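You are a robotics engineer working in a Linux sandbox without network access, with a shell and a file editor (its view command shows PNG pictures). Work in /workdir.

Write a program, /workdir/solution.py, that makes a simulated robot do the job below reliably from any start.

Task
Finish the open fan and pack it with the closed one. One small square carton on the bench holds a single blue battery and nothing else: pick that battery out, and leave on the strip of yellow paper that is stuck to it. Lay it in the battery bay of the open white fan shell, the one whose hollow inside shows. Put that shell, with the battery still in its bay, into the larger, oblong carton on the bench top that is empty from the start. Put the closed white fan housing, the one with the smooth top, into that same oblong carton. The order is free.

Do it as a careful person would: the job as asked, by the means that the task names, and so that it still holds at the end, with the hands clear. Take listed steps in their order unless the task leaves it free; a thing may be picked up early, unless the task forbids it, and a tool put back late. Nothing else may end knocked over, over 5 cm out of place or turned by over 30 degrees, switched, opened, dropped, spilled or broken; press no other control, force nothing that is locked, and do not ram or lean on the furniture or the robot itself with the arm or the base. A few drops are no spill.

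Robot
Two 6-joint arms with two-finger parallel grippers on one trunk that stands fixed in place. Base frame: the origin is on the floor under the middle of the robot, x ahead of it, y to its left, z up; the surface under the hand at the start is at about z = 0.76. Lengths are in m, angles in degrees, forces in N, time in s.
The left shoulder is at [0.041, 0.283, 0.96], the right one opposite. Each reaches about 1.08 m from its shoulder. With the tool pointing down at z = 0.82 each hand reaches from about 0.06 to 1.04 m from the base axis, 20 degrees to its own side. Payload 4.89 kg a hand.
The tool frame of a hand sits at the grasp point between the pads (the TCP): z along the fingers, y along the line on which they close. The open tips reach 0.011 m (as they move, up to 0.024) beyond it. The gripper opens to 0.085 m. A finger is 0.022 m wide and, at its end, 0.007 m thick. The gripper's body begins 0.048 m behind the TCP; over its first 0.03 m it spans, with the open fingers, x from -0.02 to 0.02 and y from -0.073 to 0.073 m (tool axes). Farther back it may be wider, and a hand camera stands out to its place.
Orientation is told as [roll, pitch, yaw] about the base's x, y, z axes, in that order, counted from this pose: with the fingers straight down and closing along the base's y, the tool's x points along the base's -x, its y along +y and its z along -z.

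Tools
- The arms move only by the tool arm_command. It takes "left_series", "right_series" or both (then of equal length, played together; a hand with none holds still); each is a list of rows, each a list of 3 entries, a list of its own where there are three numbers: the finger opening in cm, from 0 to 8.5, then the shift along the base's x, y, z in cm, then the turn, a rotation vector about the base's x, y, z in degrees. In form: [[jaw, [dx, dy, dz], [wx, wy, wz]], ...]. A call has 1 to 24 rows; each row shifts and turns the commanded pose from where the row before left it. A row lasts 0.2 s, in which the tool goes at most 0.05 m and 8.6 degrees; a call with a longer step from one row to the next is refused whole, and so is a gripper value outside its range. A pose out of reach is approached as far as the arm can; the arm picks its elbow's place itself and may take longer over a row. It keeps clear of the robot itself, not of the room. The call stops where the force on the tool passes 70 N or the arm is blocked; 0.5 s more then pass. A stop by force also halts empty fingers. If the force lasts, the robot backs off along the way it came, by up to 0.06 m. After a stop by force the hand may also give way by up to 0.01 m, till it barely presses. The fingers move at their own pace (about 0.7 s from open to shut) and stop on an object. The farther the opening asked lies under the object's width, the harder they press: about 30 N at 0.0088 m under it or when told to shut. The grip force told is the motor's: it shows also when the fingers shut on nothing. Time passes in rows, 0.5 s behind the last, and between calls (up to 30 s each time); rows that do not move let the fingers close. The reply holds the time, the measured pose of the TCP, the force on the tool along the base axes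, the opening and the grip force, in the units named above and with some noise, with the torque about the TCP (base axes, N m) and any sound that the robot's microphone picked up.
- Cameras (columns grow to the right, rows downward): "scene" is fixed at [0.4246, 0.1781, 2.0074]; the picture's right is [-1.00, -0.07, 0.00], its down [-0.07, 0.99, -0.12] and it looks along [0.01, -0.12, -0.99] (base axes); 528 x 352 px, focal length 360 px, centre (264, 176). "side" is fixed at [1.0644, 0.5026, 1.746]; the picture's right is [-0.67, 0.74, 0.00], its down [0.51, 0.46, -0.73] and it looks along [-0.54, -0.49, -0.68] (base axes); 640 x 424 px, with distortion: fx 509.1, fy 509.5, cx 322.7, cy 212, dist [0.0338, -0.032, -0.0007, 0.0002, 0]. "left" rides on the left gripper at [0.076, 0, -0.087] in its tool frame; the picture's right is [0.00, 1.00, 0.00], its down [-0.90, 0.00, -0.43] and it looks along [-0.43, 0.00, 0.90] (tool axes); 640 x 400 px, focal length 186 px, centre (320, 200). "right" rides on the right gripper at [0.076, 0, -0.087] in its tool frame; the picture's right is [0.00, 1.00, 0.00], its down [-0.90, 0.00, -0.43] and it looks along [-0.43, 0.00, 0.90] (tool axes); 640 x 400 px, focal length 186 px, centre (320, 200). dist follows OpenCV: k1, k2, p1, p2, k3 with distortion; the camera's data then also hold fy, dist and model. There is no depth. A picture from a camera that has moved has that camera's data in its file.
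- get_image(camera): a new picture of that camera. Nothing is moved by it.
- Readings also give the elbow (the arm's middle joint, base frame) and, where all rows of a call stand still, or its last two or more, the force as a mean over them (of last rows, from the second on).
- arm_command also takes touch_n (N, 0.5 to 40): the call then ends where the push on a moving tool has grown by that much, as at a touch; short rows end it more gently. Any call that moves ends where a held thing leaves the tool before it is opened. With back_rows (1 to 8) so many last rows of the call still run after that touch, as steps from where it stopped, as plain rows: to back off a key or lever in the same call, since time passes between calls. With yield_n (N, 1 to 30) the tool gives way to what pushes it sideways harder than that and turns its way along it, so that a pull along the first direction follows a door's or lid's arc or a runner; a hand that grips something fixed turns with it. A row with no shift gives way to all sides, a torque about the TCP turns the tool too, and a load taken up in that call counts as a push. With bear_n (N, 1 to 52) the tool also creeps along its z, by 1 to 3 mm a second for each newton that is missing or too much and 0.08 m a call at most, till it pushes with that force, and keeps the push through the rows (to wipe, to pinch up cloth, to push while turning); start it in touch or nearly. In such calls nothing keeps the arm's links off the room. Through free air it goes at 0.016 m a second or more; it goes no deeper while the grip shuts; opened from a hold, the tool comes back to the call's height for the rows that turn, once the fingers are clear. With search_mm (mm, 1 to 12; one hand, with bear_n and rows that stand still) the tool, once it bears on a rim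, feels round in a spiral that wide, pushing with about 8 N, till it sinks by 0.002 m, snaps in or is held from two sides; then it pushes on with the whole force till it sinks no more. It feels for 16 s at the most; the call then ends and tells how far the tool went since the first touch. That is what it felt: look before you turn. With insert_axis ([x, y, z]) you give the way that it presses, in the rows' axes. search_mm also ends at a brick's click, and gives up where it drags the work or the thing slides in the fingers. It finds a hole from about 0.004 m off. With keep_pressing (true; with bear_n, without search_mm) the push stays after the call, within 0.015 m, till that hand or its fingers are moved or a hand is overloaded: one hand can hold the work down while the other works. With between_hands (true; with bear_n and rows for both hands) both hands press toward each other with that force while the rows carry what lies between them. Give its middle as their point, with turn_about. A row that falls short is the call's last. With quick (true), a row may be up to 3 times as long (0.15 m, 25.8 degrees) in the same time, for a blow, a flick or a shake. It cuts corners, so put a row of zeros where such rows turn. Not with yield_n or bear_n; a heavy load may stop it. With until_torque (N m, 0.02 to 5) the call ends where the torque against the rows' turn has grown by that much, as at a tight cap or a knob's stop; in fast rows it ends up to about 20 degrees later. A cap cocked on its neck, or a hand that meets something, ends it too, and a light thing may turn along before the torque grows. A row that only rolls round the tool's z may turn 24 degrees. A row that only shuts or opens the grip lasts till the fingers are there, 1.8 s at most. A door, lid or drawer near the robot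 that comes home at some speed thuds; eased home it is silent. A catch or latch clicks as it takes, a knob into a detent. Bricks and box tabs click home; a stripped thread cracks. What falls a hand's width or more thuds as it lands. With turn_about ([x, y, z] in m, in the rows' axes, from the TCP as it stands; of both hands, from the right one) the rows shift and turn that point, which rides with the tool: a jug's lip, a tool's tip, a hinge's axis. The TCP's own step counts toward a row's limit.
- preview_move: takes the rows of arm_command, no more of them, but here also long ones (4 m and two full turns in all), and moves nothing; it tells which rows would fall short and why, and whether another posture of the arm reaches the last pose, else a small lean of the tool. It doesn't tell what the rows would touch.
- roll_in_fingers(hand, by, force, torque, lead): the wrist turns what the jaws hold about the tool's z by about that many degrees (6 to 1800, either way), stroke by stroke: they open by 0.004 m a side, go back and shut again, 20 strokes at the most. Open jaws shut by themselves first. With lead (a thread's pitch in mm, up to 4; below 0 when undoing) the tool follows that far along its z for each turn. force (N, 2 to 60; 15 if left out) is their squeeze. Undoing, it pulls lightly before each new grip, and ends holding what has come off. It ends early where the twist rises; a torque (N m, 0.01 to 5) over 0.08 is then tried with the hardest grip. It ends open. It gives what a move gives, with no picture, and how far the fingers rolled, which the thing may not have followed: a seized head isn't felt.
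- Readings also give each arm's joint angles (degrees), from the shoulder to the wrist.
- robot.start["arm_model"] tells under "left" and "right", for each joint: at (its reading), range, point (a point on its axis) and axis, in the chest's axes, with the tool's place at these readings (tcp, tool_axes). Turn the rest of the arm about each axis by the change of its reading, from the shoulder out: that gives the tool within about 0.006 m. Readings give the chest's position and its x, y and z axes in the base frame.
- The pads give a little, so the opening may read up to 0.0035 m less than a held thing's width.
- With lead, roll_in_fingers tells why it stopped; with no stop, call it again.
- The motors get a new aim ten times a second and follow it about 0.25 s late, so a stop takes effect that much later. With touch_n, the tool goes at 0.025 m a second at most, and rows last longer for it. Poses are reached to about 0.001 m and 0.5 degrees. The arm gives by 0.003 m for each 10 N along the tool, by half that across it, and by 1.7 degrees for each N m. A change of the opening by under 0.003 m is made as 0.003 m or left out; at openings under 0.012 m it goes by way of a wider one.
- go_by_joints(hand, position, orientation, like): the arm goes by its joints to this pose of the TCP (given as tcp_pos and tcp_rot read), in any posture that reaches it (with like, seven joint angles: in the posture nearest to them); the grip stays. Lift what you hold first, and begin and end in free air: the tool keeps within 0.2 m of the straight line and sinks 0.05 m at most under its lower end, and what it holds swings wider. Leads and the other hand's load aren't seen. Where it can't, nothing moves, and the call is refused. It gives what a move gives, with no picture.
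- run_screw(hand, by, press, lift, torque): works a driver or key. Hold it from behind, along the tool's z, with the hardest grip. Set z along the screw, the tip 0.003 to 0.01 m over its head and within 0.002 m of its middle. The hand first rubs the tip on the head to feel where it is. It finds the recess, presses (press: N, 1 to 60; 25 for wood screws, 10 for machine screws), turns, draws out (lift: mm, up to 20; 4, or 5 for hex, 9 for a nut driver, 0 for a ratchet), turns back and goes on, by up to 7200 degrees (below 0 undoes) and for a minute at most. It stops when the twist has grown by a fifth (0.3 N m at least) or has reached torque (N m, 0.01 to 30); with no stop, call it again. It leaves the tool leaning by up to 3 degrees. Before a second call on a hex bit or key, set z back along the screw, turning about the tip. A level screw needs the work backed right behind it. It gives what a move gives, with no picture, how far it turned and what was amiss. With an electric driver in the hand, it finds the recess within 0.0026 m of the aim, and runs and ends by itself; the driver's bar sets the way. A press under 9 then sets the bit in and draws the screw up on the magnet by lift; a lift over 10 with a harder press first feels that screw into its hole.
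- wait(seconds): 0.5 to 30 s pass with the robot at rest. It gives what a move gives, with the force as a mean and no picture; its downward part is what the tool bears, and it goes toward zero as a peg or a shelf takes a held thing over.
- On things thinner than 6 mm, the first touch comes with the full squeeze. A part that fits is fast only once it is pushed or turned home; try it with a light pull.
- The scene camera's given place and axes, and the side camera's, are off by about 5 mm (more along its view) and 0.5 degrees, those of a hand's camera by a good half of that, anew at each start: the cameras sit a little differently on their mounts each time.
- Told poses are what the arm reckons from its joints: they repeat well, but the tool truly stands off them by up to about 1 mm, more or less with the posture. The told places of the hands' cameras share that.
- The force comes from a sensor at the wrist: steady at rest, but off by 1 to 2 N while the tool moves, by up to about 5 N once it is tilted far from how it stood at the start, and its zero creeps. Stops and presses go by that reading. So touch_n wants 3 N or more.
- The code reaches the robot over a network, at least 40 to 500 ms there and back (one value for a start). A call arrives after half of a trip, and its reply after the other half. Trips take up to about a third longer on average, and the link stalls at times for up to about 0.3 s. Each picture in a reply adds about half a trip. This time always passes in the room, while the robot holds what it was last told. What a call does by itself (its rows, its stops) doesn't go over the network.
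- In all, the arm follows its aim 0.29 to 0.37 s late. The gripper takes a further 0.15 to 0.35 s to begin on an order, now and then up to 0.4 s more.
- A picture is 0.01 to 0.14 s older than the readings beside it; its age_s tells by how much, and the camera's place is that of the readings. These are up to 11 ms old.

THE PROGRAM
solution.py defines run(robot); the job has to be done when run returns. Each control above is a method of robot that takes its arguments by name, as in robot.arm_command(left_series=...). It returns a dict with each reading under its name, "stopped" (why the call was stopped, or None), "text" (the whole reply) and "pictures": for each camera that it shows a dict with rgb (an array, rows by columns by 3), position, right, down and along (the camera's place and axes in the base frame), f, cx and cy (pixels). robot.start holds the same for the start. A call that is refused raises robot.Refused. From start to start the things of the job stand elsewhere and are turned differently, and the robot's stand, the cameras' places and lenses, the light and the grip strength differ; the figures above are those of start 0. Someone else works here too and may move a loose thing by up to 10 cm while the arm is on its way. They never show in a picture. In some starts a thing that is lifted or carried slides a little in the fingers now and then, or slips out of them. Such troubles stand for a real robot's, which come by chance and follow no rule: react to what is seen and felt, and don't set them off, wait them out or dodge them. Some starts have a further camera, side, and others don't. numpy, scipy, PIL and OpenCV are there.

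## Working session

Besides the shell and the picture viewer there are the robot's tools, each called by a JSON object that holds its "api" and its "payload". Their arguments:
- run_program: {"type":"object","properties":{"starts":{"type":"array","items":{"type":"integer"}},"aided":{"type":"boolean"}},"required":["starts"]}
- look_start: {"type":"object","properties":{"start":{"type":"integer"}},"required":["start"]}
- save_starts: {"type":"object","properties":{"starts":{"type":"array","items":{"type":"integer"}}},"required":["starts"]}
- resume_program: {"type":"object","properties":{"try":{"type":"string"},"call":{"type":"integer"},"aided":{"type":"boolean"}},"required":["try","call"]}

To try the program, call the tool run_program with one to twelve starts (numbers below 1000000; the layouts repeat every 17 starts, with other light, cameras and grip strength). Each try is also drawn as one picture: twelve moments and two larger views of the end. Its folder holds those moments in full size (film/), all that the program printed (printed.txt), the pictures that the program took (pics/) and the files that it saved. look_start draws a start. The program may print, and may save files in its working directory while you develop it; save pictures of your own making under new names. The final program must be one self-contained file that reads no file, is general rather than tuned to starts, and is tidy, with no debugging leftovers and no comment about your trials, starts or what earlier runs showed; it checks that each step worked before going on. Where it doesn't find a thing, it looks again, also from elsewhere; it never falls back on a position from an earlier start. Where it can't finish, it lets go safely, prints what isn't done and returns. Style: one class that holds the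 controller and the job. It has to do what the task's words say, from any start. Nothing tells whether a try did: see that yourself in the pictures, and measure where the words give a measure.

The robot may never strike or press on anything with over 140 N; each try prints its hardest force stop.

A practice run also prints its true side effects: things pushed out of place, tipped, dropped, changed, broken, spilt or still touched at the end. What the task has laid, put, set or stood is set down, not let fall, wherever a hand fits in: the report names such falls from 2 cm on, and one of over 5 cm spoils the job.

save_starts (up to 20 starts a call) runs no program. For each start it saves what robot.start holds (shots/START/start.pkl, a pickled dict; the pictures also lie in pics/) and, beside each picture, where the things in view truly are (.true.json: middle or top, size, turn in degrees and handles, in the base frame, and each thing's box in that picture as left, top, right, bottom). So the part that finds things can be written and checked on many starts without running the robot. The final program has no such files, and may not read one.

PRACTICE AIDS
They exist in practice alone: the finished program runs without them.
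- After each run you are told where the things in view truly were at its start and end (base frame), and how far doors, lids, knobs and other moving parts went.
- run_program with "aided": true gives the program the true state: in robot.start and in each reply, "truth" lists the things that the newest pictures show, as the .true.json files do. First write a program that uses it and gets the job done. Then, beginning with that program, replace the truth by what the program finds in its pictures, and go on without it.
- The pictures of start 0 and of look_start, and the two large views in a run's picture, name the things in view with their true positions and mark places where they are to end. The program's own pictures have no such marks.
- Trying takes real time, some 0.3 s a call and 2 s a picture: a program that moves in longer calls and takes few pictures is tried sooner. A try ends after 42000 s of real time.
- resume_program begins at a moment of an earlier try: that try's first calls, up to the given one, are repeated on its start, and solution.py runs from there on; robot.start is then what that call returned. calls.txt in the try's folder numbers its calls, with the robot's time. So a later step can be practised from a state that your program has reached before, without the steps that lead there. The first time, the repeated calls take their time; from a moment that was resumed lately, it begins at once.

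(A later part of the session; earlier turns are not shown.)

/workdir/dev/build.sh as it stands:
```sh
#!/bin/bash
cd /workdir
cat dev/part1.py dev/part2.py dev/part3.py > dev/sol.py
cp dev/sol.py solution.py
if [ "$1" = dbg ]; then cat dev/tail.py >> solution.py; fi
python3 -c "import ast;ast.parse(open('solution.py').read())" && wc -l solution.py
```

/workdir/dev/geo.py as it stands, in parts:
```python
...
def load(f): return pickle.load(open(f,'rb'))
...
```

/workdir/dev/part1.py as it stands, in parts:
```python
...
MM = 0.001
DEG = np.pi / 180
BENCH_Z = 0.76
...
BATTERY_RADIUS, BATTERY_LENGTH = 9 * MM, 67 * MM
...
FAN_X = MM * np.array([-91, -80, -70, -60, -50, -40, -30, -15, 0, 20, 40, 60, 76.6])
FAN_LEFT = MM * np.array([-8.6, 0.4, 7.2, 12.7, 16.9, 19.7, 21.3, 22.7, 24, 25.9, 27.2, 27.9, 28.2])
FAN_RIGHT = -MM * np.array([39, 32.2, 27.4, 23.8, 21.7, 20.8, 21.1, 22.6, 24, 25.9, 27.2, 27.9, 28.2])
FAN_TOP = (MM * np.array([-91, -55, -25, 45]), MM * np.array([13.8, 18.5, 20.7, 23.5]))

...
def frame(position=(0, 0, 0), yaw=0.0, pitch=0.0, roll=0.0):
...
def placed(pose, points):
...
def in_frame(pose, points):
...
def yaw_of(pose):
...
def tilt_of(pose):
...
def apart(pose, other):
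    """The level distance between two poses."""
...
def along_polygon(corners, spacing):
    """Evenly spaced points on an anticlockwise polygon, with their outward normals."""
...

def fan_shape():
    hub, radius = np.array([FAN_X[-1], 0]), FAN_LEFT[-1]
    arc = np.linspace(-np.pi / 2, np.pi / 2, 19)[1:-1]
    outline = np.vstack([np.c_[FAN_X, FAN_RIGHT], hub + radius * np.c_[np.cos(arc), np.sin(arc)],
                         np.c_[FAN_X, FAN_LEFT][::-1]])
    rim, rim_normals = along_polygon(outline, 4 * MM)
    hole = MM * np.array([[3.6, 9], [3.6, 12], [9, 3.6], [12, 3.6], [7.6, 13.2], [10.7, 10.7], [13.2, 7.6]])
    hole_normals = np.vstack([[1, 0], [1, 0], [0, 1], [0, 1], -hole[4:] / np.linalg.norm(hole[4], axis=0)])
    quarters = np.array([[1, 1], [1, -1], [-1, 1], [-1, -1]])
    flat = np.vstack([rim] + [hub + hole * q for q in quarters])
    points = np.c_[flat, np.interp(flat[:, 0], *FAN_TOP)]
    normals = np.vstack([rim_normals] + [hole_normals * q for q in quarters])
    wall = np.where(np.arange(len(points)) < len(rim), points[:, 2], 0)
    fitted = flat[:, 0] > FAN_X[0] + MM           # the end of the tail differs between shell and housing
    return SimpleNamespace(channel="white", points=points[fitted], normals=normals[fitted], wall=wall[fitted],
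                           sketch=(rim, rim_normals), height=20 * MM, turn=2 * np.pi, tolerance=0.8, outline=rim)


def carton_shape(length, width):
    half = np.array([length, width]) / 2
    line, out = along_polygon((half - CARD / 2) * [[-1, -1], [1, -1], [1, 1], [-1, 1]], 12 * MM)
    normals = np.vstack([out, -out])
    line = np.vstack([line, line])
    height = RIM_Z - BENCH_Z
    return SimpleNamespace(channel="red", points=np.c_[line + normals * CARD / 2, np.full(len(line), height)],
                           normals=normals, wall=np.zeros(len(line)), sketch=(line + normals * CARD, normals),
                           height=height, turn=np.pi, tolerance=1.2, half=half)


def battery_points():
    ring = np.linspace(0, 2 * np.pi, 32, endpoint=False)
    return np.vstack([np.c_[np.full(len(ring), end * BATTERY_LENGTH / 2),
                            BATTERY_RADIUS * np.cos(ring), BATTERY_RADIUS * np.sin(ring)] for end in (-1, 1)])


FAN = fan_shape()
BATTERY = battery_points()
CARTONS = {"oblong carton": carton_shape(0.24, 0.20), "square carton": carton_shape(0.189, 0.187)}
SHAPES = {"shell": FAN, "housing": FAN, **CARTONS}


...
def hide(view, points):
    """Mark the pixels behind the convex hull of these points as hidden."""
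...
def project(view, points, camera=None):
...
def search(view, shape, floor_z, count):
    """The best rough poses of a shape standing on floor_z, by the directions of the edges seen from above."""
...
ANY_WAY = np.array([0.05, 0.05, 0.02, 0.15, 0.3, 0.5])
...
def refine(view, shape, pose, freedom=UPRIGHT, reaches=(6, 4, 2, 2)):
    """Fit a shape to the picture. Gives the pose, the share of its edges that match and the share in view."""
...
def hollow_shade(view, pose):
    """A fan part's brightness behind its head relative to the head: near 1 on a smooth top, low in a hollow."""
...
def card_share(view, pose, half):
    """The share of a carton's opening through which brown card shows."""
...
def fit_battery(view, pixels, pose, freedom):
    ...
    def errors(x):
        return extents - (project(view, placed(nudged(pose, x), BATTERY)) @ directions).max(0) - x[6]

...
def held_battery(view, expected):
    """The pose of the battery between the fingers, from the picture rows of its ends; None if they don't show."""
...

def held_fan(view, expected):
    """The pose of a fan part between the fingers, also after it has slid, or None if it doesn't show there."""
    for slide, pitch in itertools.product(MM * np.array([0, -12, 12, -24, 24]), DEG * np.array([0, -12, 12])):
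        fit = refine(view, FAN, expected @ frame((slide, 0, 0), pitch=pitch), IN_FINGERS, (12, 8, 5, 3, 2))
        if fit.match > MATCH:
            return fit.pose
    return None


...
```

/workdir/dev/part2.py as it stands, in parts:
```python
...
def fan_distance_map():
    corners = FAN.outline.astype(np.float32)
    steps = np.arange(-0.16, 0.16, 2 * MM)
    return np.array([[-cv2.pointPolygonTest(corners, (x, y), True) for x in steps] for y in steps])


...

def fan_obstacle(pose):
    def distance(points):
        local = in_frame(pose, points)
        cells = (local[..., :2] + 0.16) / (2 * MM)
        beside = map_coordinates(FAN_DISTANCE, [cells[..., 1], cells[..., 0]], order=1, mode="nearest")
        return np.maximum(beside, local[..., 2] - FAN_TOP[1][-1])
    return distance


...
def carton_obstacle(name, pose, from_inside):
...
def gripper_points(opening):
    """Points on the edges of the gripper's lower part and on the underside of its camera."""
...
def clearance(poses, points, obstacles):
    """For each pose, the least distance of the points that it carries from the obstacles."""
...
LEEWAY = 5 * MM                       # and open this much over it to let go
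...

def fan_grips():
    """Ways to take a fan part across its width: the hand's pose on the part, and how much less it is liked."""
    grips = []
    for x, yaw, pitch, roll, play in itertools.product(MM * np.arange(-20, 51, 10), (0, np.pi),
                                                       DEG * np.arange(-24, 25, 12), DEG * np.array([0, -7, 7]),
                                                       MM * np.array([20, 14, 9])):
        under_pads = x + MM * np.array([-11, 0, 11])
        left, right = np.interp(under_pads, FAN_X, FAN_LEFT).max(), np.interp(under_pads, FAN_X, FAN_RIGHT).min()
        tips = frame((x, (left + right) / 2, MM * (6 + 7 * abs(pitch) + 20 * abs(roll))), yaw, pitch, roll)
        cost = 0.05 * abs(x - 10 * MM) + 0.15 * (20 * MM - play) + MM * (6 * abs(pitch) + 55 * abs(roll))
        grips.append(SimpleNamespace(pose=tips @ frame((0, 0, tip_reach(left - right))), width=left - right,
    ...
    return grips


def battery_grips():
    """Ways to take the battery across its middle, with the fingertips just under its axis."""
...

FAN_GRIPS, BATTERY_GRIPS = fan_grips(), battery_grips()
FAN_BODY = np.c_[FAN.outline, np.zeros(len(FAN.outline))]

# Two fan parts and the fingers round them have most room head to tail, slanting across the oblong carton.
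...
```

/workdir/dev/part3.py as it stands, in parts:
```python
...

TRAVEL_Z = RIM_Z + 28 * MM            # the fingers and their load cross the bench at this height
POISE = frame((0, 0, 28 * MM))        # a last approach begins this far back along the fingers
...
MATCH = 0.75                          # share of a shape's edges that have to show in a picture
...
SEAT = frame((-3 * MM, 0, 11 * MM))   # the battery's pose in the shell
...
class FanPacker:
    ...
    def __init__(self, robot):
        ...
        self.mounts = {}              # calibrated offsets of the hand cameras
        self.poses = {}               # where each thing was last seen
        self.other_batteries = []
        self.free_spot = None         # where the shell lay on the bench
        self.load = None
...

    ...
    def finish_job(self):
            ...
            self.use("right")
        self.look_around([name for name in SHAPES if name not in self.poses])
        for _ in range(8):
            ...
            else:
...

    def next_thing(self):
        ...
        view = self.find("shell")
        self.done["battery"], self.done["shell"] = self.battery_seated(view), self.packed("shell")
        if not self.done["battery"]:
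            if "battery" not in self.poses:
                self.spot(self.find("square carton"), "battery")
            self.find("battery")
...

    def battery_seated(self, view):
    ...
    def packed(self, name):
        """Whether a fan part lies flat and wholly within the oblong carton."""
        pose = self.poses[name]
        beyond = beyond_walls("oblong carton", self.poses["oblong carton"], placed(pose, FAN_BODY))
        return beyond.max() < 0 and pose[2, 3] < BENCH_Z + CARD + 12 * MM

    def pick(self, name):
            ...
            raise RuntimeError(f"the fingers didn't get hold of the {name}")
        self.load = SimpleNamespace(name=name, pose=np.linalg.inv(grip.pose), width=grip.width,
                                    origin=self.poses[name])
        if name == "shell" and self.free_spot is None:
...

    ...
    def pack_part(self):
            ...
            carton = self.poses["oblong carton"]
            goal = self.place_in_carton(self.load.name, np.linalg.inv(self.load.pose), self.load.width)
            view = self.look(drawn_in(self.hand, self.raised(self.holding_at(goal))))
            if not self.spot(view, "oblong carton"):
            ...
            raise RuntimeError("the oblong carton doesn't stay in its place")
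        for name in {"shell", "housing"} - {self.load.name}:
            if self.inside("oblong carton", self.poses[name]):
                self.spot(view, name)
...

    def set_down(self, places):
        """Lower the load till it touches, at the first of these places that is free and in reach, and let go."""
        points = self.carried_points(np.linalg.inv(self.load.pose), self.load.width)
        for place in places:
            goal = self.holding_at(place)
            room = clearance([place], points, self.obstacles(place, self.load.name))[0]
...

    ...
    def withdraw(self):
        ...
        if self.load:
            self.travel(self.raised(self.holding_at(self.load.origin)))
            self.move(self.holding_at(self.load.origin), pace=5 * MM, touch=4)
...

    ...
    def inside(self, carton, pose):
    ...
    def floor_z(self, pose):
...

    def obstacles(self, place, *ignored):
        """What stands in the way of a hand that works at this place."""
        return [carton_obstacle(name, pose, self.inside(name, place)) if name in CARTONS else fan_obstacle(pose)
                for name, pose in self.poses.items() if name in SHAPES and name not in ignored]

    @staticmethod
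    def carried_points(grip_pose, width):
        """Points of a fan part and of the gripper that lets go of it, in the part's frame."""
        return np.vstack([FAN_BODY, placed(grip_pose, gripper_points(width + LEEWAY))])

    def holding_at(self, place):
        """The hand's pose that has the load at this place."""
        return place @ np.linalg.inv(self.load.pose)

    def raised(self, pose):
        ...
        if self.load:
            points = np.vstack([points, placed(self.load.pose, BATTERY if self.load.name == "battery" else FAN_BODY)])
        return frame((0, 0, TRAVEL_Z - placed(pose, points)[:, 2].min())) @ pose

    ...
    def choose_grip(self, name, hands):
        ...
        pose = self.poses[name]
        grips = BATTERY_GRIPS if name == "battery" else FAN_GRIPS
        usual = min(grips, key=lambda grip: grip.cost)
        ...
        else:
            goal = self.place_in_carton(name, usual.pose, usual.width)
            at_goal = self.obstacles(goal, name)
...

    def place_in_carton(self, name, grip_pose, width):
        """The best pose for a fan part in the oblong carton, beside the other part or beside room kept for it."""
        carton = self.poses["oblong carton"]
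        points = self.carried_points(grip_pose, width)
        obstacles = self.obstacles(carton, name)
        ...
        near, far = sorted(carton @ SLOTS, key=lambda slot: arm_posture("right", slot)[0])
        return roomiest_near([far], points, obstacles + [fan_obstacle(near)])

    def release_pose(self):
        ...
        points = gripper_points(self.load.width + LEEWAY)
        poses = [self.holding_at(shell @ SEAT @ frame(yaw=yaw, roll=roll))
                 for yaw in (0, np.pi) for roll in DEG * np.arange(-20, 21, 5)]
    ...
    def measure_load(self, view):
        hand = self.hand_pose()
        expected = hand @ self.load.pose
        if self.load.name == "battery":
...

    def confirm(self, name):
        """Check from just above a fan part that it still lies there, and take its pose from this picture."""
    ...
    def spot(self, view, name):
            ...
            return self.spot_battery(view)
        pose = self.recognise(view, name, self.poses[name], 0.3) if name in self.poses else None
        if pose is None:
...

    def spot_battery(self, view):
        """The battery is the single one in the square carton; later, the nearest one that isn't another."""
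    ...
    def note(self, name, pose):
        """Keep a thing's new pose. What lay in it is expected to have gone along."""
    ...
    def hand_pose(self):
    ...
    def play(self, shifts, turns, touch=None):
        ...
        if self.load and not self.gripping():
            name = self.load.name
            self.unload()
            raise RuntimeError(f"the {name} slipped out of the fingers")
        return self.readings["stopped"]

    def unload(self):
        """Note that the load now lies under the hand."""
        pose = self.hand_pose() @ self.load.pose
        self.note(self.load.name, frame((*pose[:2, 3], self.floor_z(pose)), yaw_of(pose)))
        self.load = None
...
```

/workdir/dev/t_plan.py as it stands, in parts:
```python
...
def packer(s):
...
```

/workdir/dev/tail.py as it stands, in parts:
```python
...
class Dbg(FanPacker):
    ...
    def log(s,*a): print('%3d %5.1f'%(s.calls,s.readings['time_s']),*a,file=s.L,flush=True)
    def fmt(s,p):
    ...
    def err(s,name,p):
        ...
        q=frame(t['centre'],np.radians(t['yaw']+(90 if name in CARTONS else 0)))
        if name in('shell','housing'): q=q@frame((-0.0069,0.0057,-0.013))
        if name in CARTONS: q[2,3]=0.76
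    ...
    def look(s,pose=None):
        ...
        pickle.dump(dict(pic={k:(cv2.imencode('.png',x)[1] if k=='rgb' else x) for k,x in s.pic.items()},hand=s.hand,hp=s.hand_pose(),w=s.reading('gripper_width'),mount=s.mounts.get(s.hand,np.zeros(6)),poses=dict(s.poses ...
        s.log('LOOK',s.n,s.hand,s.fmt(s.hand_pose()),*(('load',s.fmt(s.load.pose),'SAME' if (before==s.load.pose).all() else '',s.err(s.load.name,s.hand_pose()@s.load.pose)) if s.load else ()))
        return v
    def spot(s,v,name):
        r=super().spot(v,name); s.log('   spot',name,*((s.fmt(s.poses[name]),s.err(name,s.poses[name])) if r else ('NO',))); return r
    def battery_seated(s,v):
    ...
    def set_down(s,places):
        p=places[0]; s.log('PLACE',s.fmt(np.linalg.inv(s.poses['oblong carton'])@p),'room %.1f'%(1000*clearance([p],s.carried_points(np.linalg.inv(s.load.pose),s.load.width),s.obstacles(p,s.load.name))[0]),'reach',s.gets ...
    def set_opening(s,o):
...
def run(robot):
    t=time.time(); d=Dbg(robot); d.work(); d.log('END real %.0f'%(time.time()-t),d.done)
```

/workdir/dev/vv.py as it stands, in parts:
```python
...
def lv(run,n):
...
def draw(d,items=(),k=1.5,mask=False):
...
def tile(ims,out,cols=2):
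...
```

View /workdir/dev/t1.png

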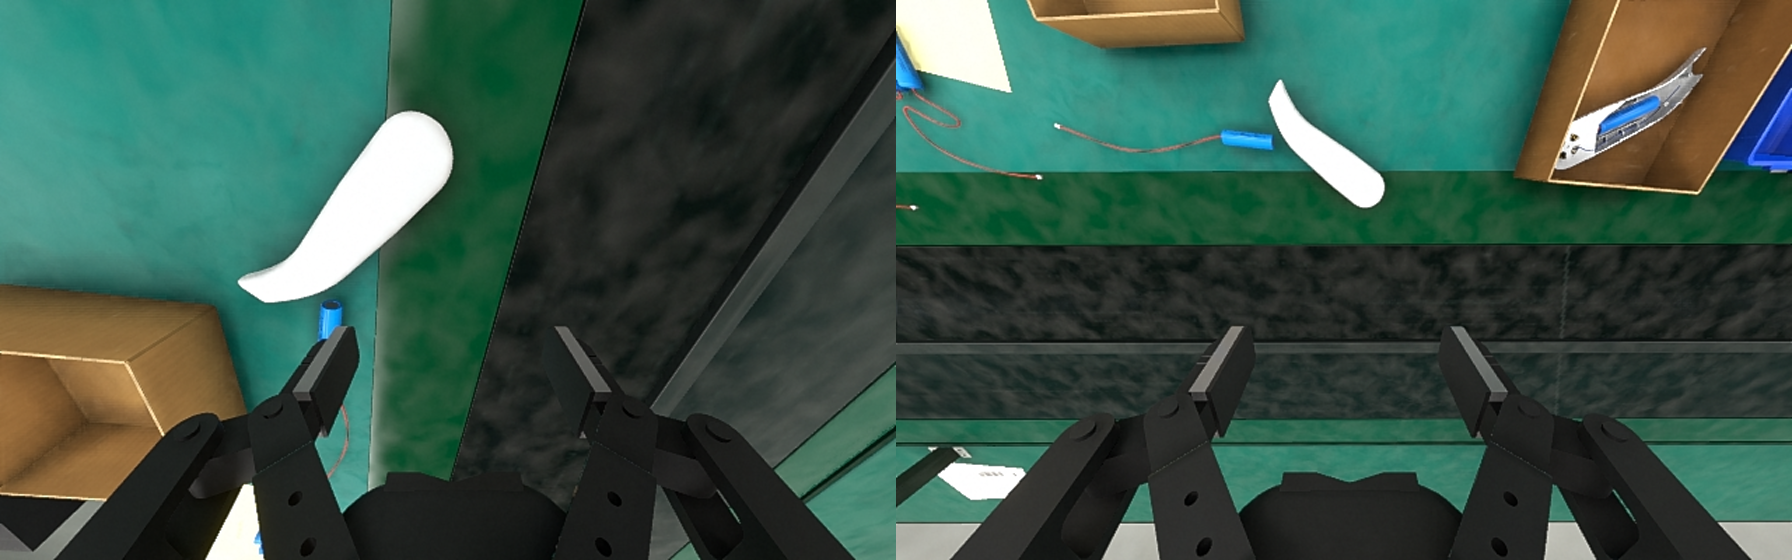

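```bash
cd /workdir && python3 - <<'EOF'
s=open('dev/part1.py').read()
a=s.index('def fan_shape():'); b=s.index('def carton_shape')
s=s[:a]+'''def fan_outline():
    arc = np.linspace(-np.pi / 2, np.pi / 2, 19)[1:-1]
    head = FAN_HUB + FAN_LEFT[-1] * np.c_[np.cos(arc), np.sin(arc)]
    return along_polygon(np.vstack([np.c_[FAN_X, FAN_RIGHT], head, np.c_[FAN_X, FAN_LEFT][::-1]]), 4 * MM)


def fan_shape():
    """A fan part that lies face up: its rim and the four holes over the wheel."""
    rim, rim_normals = fan_outline()
    hole = MM * np.array([[3.6, 9], [3.6, 12], [9, 3.6], [12, 3.6], [7.6, 13.2], [10.7, 10.7], [13.2, 7.6]])
    hole_normals = np.vstack([[1, 0], [1, 0], [0, 1], [0, 1], -hole[4:] / np.linalg.norm(hole[4], axis=0)])
    quarters = np.array([[1, 1], [1, -1], [-1, 1], [-1, -1]])
    flat = np.vstack([rim] + [FAN_HUB + hole * q for q in quarters])
    points = np.c_[flat, np.interp(flat[:, 0], *FAN_TOP)]
    normals = np.vstack([rim_normals] + [hole_normals * q for q in quarters])
    wall = np.where(np.arange(len(points)) < len(rim), points[:, 2], 0)
    fitted = flat[:, 0] > FAN_X[0] + MM           # the end of the tail differs between shell and housing
    return SimpleNamespace(channel="white", points=points[fitted], normals=normals[fitted], wall=wall[fitted],
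                           sketch=(rim, rim_normals), height=20 * MM, turn=2 * np.pi, tolerance=0.8,
                           side=1, body=np.c_[rim, np.zeros(len(rim))])


def fan_back_shape():
    """A fan part that has fallen on its face: the mirrored rim, low down, round a smooth back."""
    rim, normals = (values * [1, -1] for values in fan_outline())
    return SimpleNamespace(channel="white", points=np.c_[rim, np.full(len(rim), 8 * MM)], normals=normals,
                           wall=np.zeros(len(rim)), sketch=(rim, normals), height=8 * MM, turn=2 * np.pi,
                           tolerance=1.3, side=-1, body=np.c_[rim, np.zeros(len(rim))])


'''+s[b:]
s=s.replace("FAN_TOP = (","FAN_HUB = np.array([FAN_X[-1], 0])\nFAN_TOP = (")
s=s.replace("FAN = fan_shape()\n","FAN, FAN_BACK = fan_shape(), fan_back_shape()\n")
s=s.replace('''def held_fan(view, expected):''','''def held_fan(view, shape, expected):''').replace("fit = refine(view, FAN, expected @ frame((slide","fit = refine(view, shape, expected @ frame((slide")
open('dev/part1.py','w').write(s)

s=open('dev/part2.py').read()
s=s.replace("corners = FAN.outline.astype(np.float32)","corners = fan_outline()[0].astype(np.float32)")
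s=s.replace("def fan_obstacle(pose):","def fan_obstacle(shape, pose):").replace("cells = (local[..., :2] + 0.16) / (2 * MM)","cells = (local[..., :2] * [1, shape.side] + 0.16) / (2 * MM)")
s=s.replace('''def fan_grips():
    """Ways to take a fan part across its width: the hand's pose on the part, and how much less it is liked."""
    grips = []
''','''def fan_grips(shape):
    """Ways to take a fan part across its width: the hand's pose on the part, and how much less it is liked."""
    grips = []
    height = 6 * MM if shape is FAN else 2 * MM       # of the fingertips; a part is widest at its face
''')
s=s.replace('''        tips = frame((x, (left + right) / 2, MM * (6 + 7 * abs(pitch) + 20 * abs(roll))), yaw, pitch, roll)
''','''        tips = frame((x, shape.side * (left + right) / 2, height + MM * (7 * abs(pitch) + 20 * abs(roll))),
                     yaw, pitch, roll)
''')
s=s.replace('''FAN_GRIPS, BATTERY_GRIPS = fan_grips(), battery_grips()
FAN_BODY = np.c_[FAN.outline, np.zeros(len(FAN.outline))]
''','''FAN.grips, FAN_BACK.grips, BATTERY.grips = fan_grips(FAN), fan_grips(FAN_BACK), battery_grips()
''')
open('dev/part2.py','w').write(s)

s=open('dev/part1.py').read()
s=s.replace('''def battery_points():
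    ring = np.linspace(0, 2 * np.pi, 32, endpoint=False)
    return np.vstack([np.c_[np.full(len(ring), end * BATTERY_LENGTH / 2),
                            BATTERY_RADIUS * np.cos(ring), BATTERY_RADIUS * np.sin(ring)] for end in (-1, 1)])
''','''def battery_shape():
    angles = np.linspace(0, 2 * np.pi, 32, endpoint=False)
    ring = BATTERY_RADIUS * np.c_[np.cos(angles), np.sin(angles)]
    points = np.vstack([np.c_[np.full(len(ring), end * BATTERY_LENGTH / 2), ring] for end in (-1, 1)])
    return SimpleNamespace(points=points, body=points)
''')
s=s.replace("BATTERY = battery_points()","BATTERY = battery_shape()").replace("x), BATTERY))","x), BATTERY.points))")
s=s.replace('''SHAPES = {"shell": FAN, "housing": FAN, **CARTONS}\n''','')
open('dev/part1.py','w').write(s)

s=open('dev/part3.py').read()
s=s.replace('''        self.poses = {}               # where each thing was last seen
''','''        self.shapes = {"shell": FAN, "housing": FAN, "battery": BATTERY, **CARTONS}
        self.poses = {}               # where each thing was last seen
''')
s=s.replace("for name in SHAPES if name not in self.poses","for name in (*PARTS, *CARTONS) if name not in self.poses")
s=s.replace("TRAVEL_Z = RIM","PARTS = (\"shell\", \"housing\")\nTRAVEL_Z = RIM")
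s=s.replace("placed(pose, FAN_BODY))\n        return beyond","placed(pose, self.shapes[name].body))\n        return beyond")
s=s.replace('''        return [carton_obstacle(name, pose, self.inside(name, place)) if name in CARTONS else fan_obstacle(pose)
                for name, pose in self.poses.items() if name in SHAPES and name not in ignored]

    @staticmethod
    def carried_points(grip_pose, width):
        """Points of a fan part and of the gripper that lets go of it, in the part's frame."""
        return np.vstack([FAN_BODY, placed(grip_pose, gripper_points(width + LEEWAY))])
''','''        return ([carton_obstacle(name, self.poses[name], self.inside(name, place)) for name in CARTONS]
                + [fan_obstacle(self.shapes[name], self.poses[name]) for name in PARTS if name != handled])

    def carried_points(self, name, grip):
        """Points of a fan part and of the gripper that lets go of it, in the part's frame."""
        return np.vstack([self.shapes[name].body, placed(grip.pose, gripper_points(grip.width + LEEWAY))])
''').replace("def obstacles(self, place, *ignored):","def obstacles(self, place, handled):")
# the load keeps the hand's pose on the thing, like a grip
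s=s.replace("pose=np.linalg.inv(grip.pose), width=grip.width,\n                                    origin=self.poses[name])","pose=grip.pose, width=grip.width, origin=self.poses[name])")
s=s.replace("self.place_in_carton(self.load.name, np.linalg.inv(self.load.pose), self.load.width)","self.place_in_carton(self.load.name, self.load)")
s=s.replace("self.carried_points(np.linalg.inv(self.load.pose), self.load.width)","self.carried_points(self.load.name, self.load)")
s=s.replace("self.place_in_carton(name, usual.pose, usual.width)","self.place_in_carton(name, usual)")
s=s.replace("def place_in_carton(self, name, grip_pose, width):","def place_in_carton(self, name, grip):").replace("self.carried_points(grip_pose, width)","self.carried_points(name, grip)")
s=s.replace('''    def holding_at(self, place):
        """The hand's pose that has the load at this place."""
        return place @ np.linalg.inv(self.load.pose)
''','''    def load_pose(self):
        return self.hand_pose() @ np.linalg.inv(self.load.pose)
''')
s=s.replace("self.holding_at(goal)","goal @ self.load.pose").replace("self.holding_at(place)","place @ self.load.pose").replace("self.holding_at(self.load.origin)","self.load.origin @ self.load.pose")
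s=s.replace("self.holding_at(shell @ SEAT @ frame(yaw=yaw, roll=roll))","shell @ SEAT @ frame(yaw=yaw, roll=roll) @ self.load.pose")
s=s.replace('''placed(self.load.pose, BATTERY if self.load.name == "battery" else FAN_BODY)])''','''in_frame(self.load.pose, self.shapes[self.load.name].body)])''')
s=s.replace('''grips = BATTERY_GRIPS if name == "battery" else FAN_GRIPS''','''grips = self.shapes[name].grips''')
s=s.replace("[fan_obstacle(near)]","[fan_obstacle(FAN, near)]")
s=s.replace('''        for name in {"shell", "housing"} - {self.load.name}:
            if self.inside(''','''        for name in PARTS:
            if name != self.load.name and self.inside(''')
a=s.index("        hand = self.hand_pose()\n        expected = hand @ self.load.pose"); b=s.index("    def confirm")
s=s[:a]+'''        shape = self.shapes[self.load.name]
        pose = held_battery(view, self.load_pose()) if shape is BATTERY else held_fan(view, shape, self.load_pose())
        if pose is not None:
            self.load.pose = np.linalg.inv(pose) @ self.hand_pose()
        hide(view, placed(self.load_pose(), shape.points))

'''+s[b:]
s=s.replace("pose = self.hand_pose() @ self.load.pose\n        self.note","pose = self.load_pose()\n        self.note")
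a=s.index("        pose = self.recognise(view, name, self.poses[name], 0.3)"); b=s.index("    def spot_battery")
s=s[:a]+'''        for shape, guess, least_shown in self.guesses(view, name):
            pose = self.recognise(view, name, shape, guess, least_shown)
            if pose is not None:
                self.shapes[name] = shape
                self.note(name, pose)
                return True
        return False

    def guesses(self, view, name):
        """Shapes and rough poses that a thing may have in a picture, and how much of it has to show there."""
        if name in self.poses:
            yield self.shapes[name], self.poses[name], 0.3
        shapes = [FAN, FAN_BACK] if name in self.fallen else [self.shapes[name]]
        for z, shape in itertools.product([BENCH_Z, BENCH_Z + 0.04][:len(shapes)], shapes):
            for guess in search(view, shape, z, 4):
                yield shape, guess, 0.6

    def recognise(self, view, name, shape, guess, least_shown):
        """The thing's pose if the picture shows it near the guess, else None."""
        z = BENCH_Z if name in CARTONS else self.floor_z(guess)
        fit = refine(view, shape, frame((*guess[:2, 3], z), yaw_of(guess)))
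        if name in self.fallen and fit.match < 0.9:   # it may lie on something, or lean on it
            leaning = refine(view, shape, guess, ANY_WAY, (10, 8, 6, 4, 2, 2))
            if leaning.match > fit.match + 0.15:
                fit = leaning
        height = fit.pose[2, 3] - z
        if abs(height) < 6 * MM and tilt_of(fit.pose) < DEG:
            fit.pose[2, 3] = z
        if (fit.match < MATCH or fit.shown < least_shown or tilt_of(fit.pose) > 50 * DEG
                or not -15 * MM < height < (0.1 if name in self.fallen else 15 * MM)):
            return None
        if name in CARTONS:
            wrong = card_share(view, fit.pose, shape.half) < (0.3 if name in self.poses else 0.8)
        elif shape is FAN_BACK:
            wrong = fit.match < 0.85 or any(apart(fit.pose, self.poses[other]) < 0.03 for other in PARTS if other != name)
        else:
            shade = hollow_shade(view, fit.pose)
            wrong = shade > 0.8 if name == "shell" else shade < 0.8
        return None if wrong else fit.pose

'''+s[b:]
s=s.replace("        self.other_batteries = []\n","        self.fallen = set()           # things that slipped out of the fingers and may lie any way\n        self.other_batteries = []\n")
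s=s.replace('''            name = self.load.name
            self.unload()
            raise''','''            name = self.load.name
            self.fallen.add(name)
            self.unload()
            raise''')
s=s.replace('''        self.done["battery"], self.done["shell"] = self.battery_seated(view), self.packed("shell")
''','''        self.done["battery"], self.done["shell"] = self.battery_seated(view), self.packed("shell")
        if self.shapes["shell"] is FAN_BACK:
            raise RuntimeError("the shell lies on its face")
''')
open('dev/part3.py','w').write(s)

s=open('dev/tail.py').read()
s=s.replace("s.fmt(s.load.pose),'SAME'","s.fmt(np.linalg.inv(s.load.pose)),'SAME'").replace("s.hand_pose()@s.load.pose)) if","s.load_pose())) if")
s=s.replace("s.carried_points(np.linalg.inv(s.load.pose),s.load.width)","s.carried_points(s.load.name,s.load)").replace("s.holding_at(p)","p@s.load.pose")
s=s.replace("s.log('   spot',name,*","s.log('   spot',name+('/BACK' if s.shapes[name] is FAN_BACK else ''),*")
s=s.replace("q=q@frame((-0.0069,0.0057,-0.013))","q=q@frame((-0.0069,0.0057*(1 if t['tilt']<90 else -1),-0.013))")
s=s.replace("'END real %.0f'%(time.time()-t),d.done)","'END real %.0f'%(time.time()-t),*d.done.values())")
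open('dev/tail.py','w').write(s)
EOF
dev/build.sh dbg; cd dev; cat > t_back.py <<'EOF'
from vv import *
import time
T=frame((0.604,-0.007,0.76),54*DEG)@frame((-0.0069,-0.0057,0))
ims=[]
for n in (25,26,27,28,29,30,31,32):
    d=lv('010_start6',n); out=f'{n} '
    for g in search(d.v,FAN_BACK,.76,4):
        f=refine(d.v,FAN_BACK,g); out+=(fmt(np.linalg.inv(T)@f.pose) if apart(T,f.pose)<.03 else 'X')+'%.2f/%.2f '%(f.match,f.shown)
        if apart(T,f.pose)<.02 and n in(25,26) and len(ims)<n-24: c=project(d.v,T[:3,3]).astype(int)*4; ims.append(draw(d,[(placed(f.pose,FAN_BACK.points),(0,0,255))],4)[c[1]-330:c[1]+330,c[0]-380:c[0]+380])
    print(out)
tile(ims,'t1.png')
EOF
python3 t_back.py; python3 - <<'EOF'
from t_plan import *
J=packer(0); g=min(FAN.grips,key=lambda g:g.cost); J.poses['shell']=J.place_in_carton('shell',g); J.shapes['housing']=FAN_BACK
g=min(FAN_BACK.grips,key=lambda g:g.cost); q=J.place_in_carton('housing',g); print(fmt(np.linalg.inv(J.poses['oblong carton'])@q),clearance([q],J.carried_points('housing',g),J.obstacles(q,'housing')))
EOF
```

```text
1117 solution.py
25 [-0.1 0.1 3.9 | 0.0 0.0 -0.7]0.84/1.00 X0.00/0.00 X0.15/1.00 X0.14/1.00 
26 [-1.2 0.3 14.8 | 0.0 0.0 -0.9]1.00/1.00 X0.38/1.00 X0.66/1.00 X0.43/1.00 
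27 [7.5 -1.7 -0.9 | 0.0 0.0 0.1]0.98/1.00 X0.18/1.00 X0.23/1.00 X0.47/0.80 
28 [-1.2 1.6 15.4 | 0.0 0.0 0.6]0.52/1.00 X0.61/1.00 X0.66/1.00 X0.60/1.00 
29 [5.8 11.6 1.7 | 0.0 0.0 -1.2]0.97/0.87 X0.55/1.00 X0.51/0.69 X0.37/1.00 
30 [-2.7 1.7 5.6 | 0.0 0.0 -0.7]1.00/0.98 X0.33/1.00 X0.71/0.67 X0.41/1.00 
31 X0.13/1.00 X0.33/1.00 X0.09/1.00 X0.42/1.00 
32 [1.4 8.3 21.4 | 0.0 0.0 0.8]0.97/1.00 X0.67/0.83 X0.61/1.00 X0.38/1.00 
[49 | 0 0 135] [0.00862266]
```

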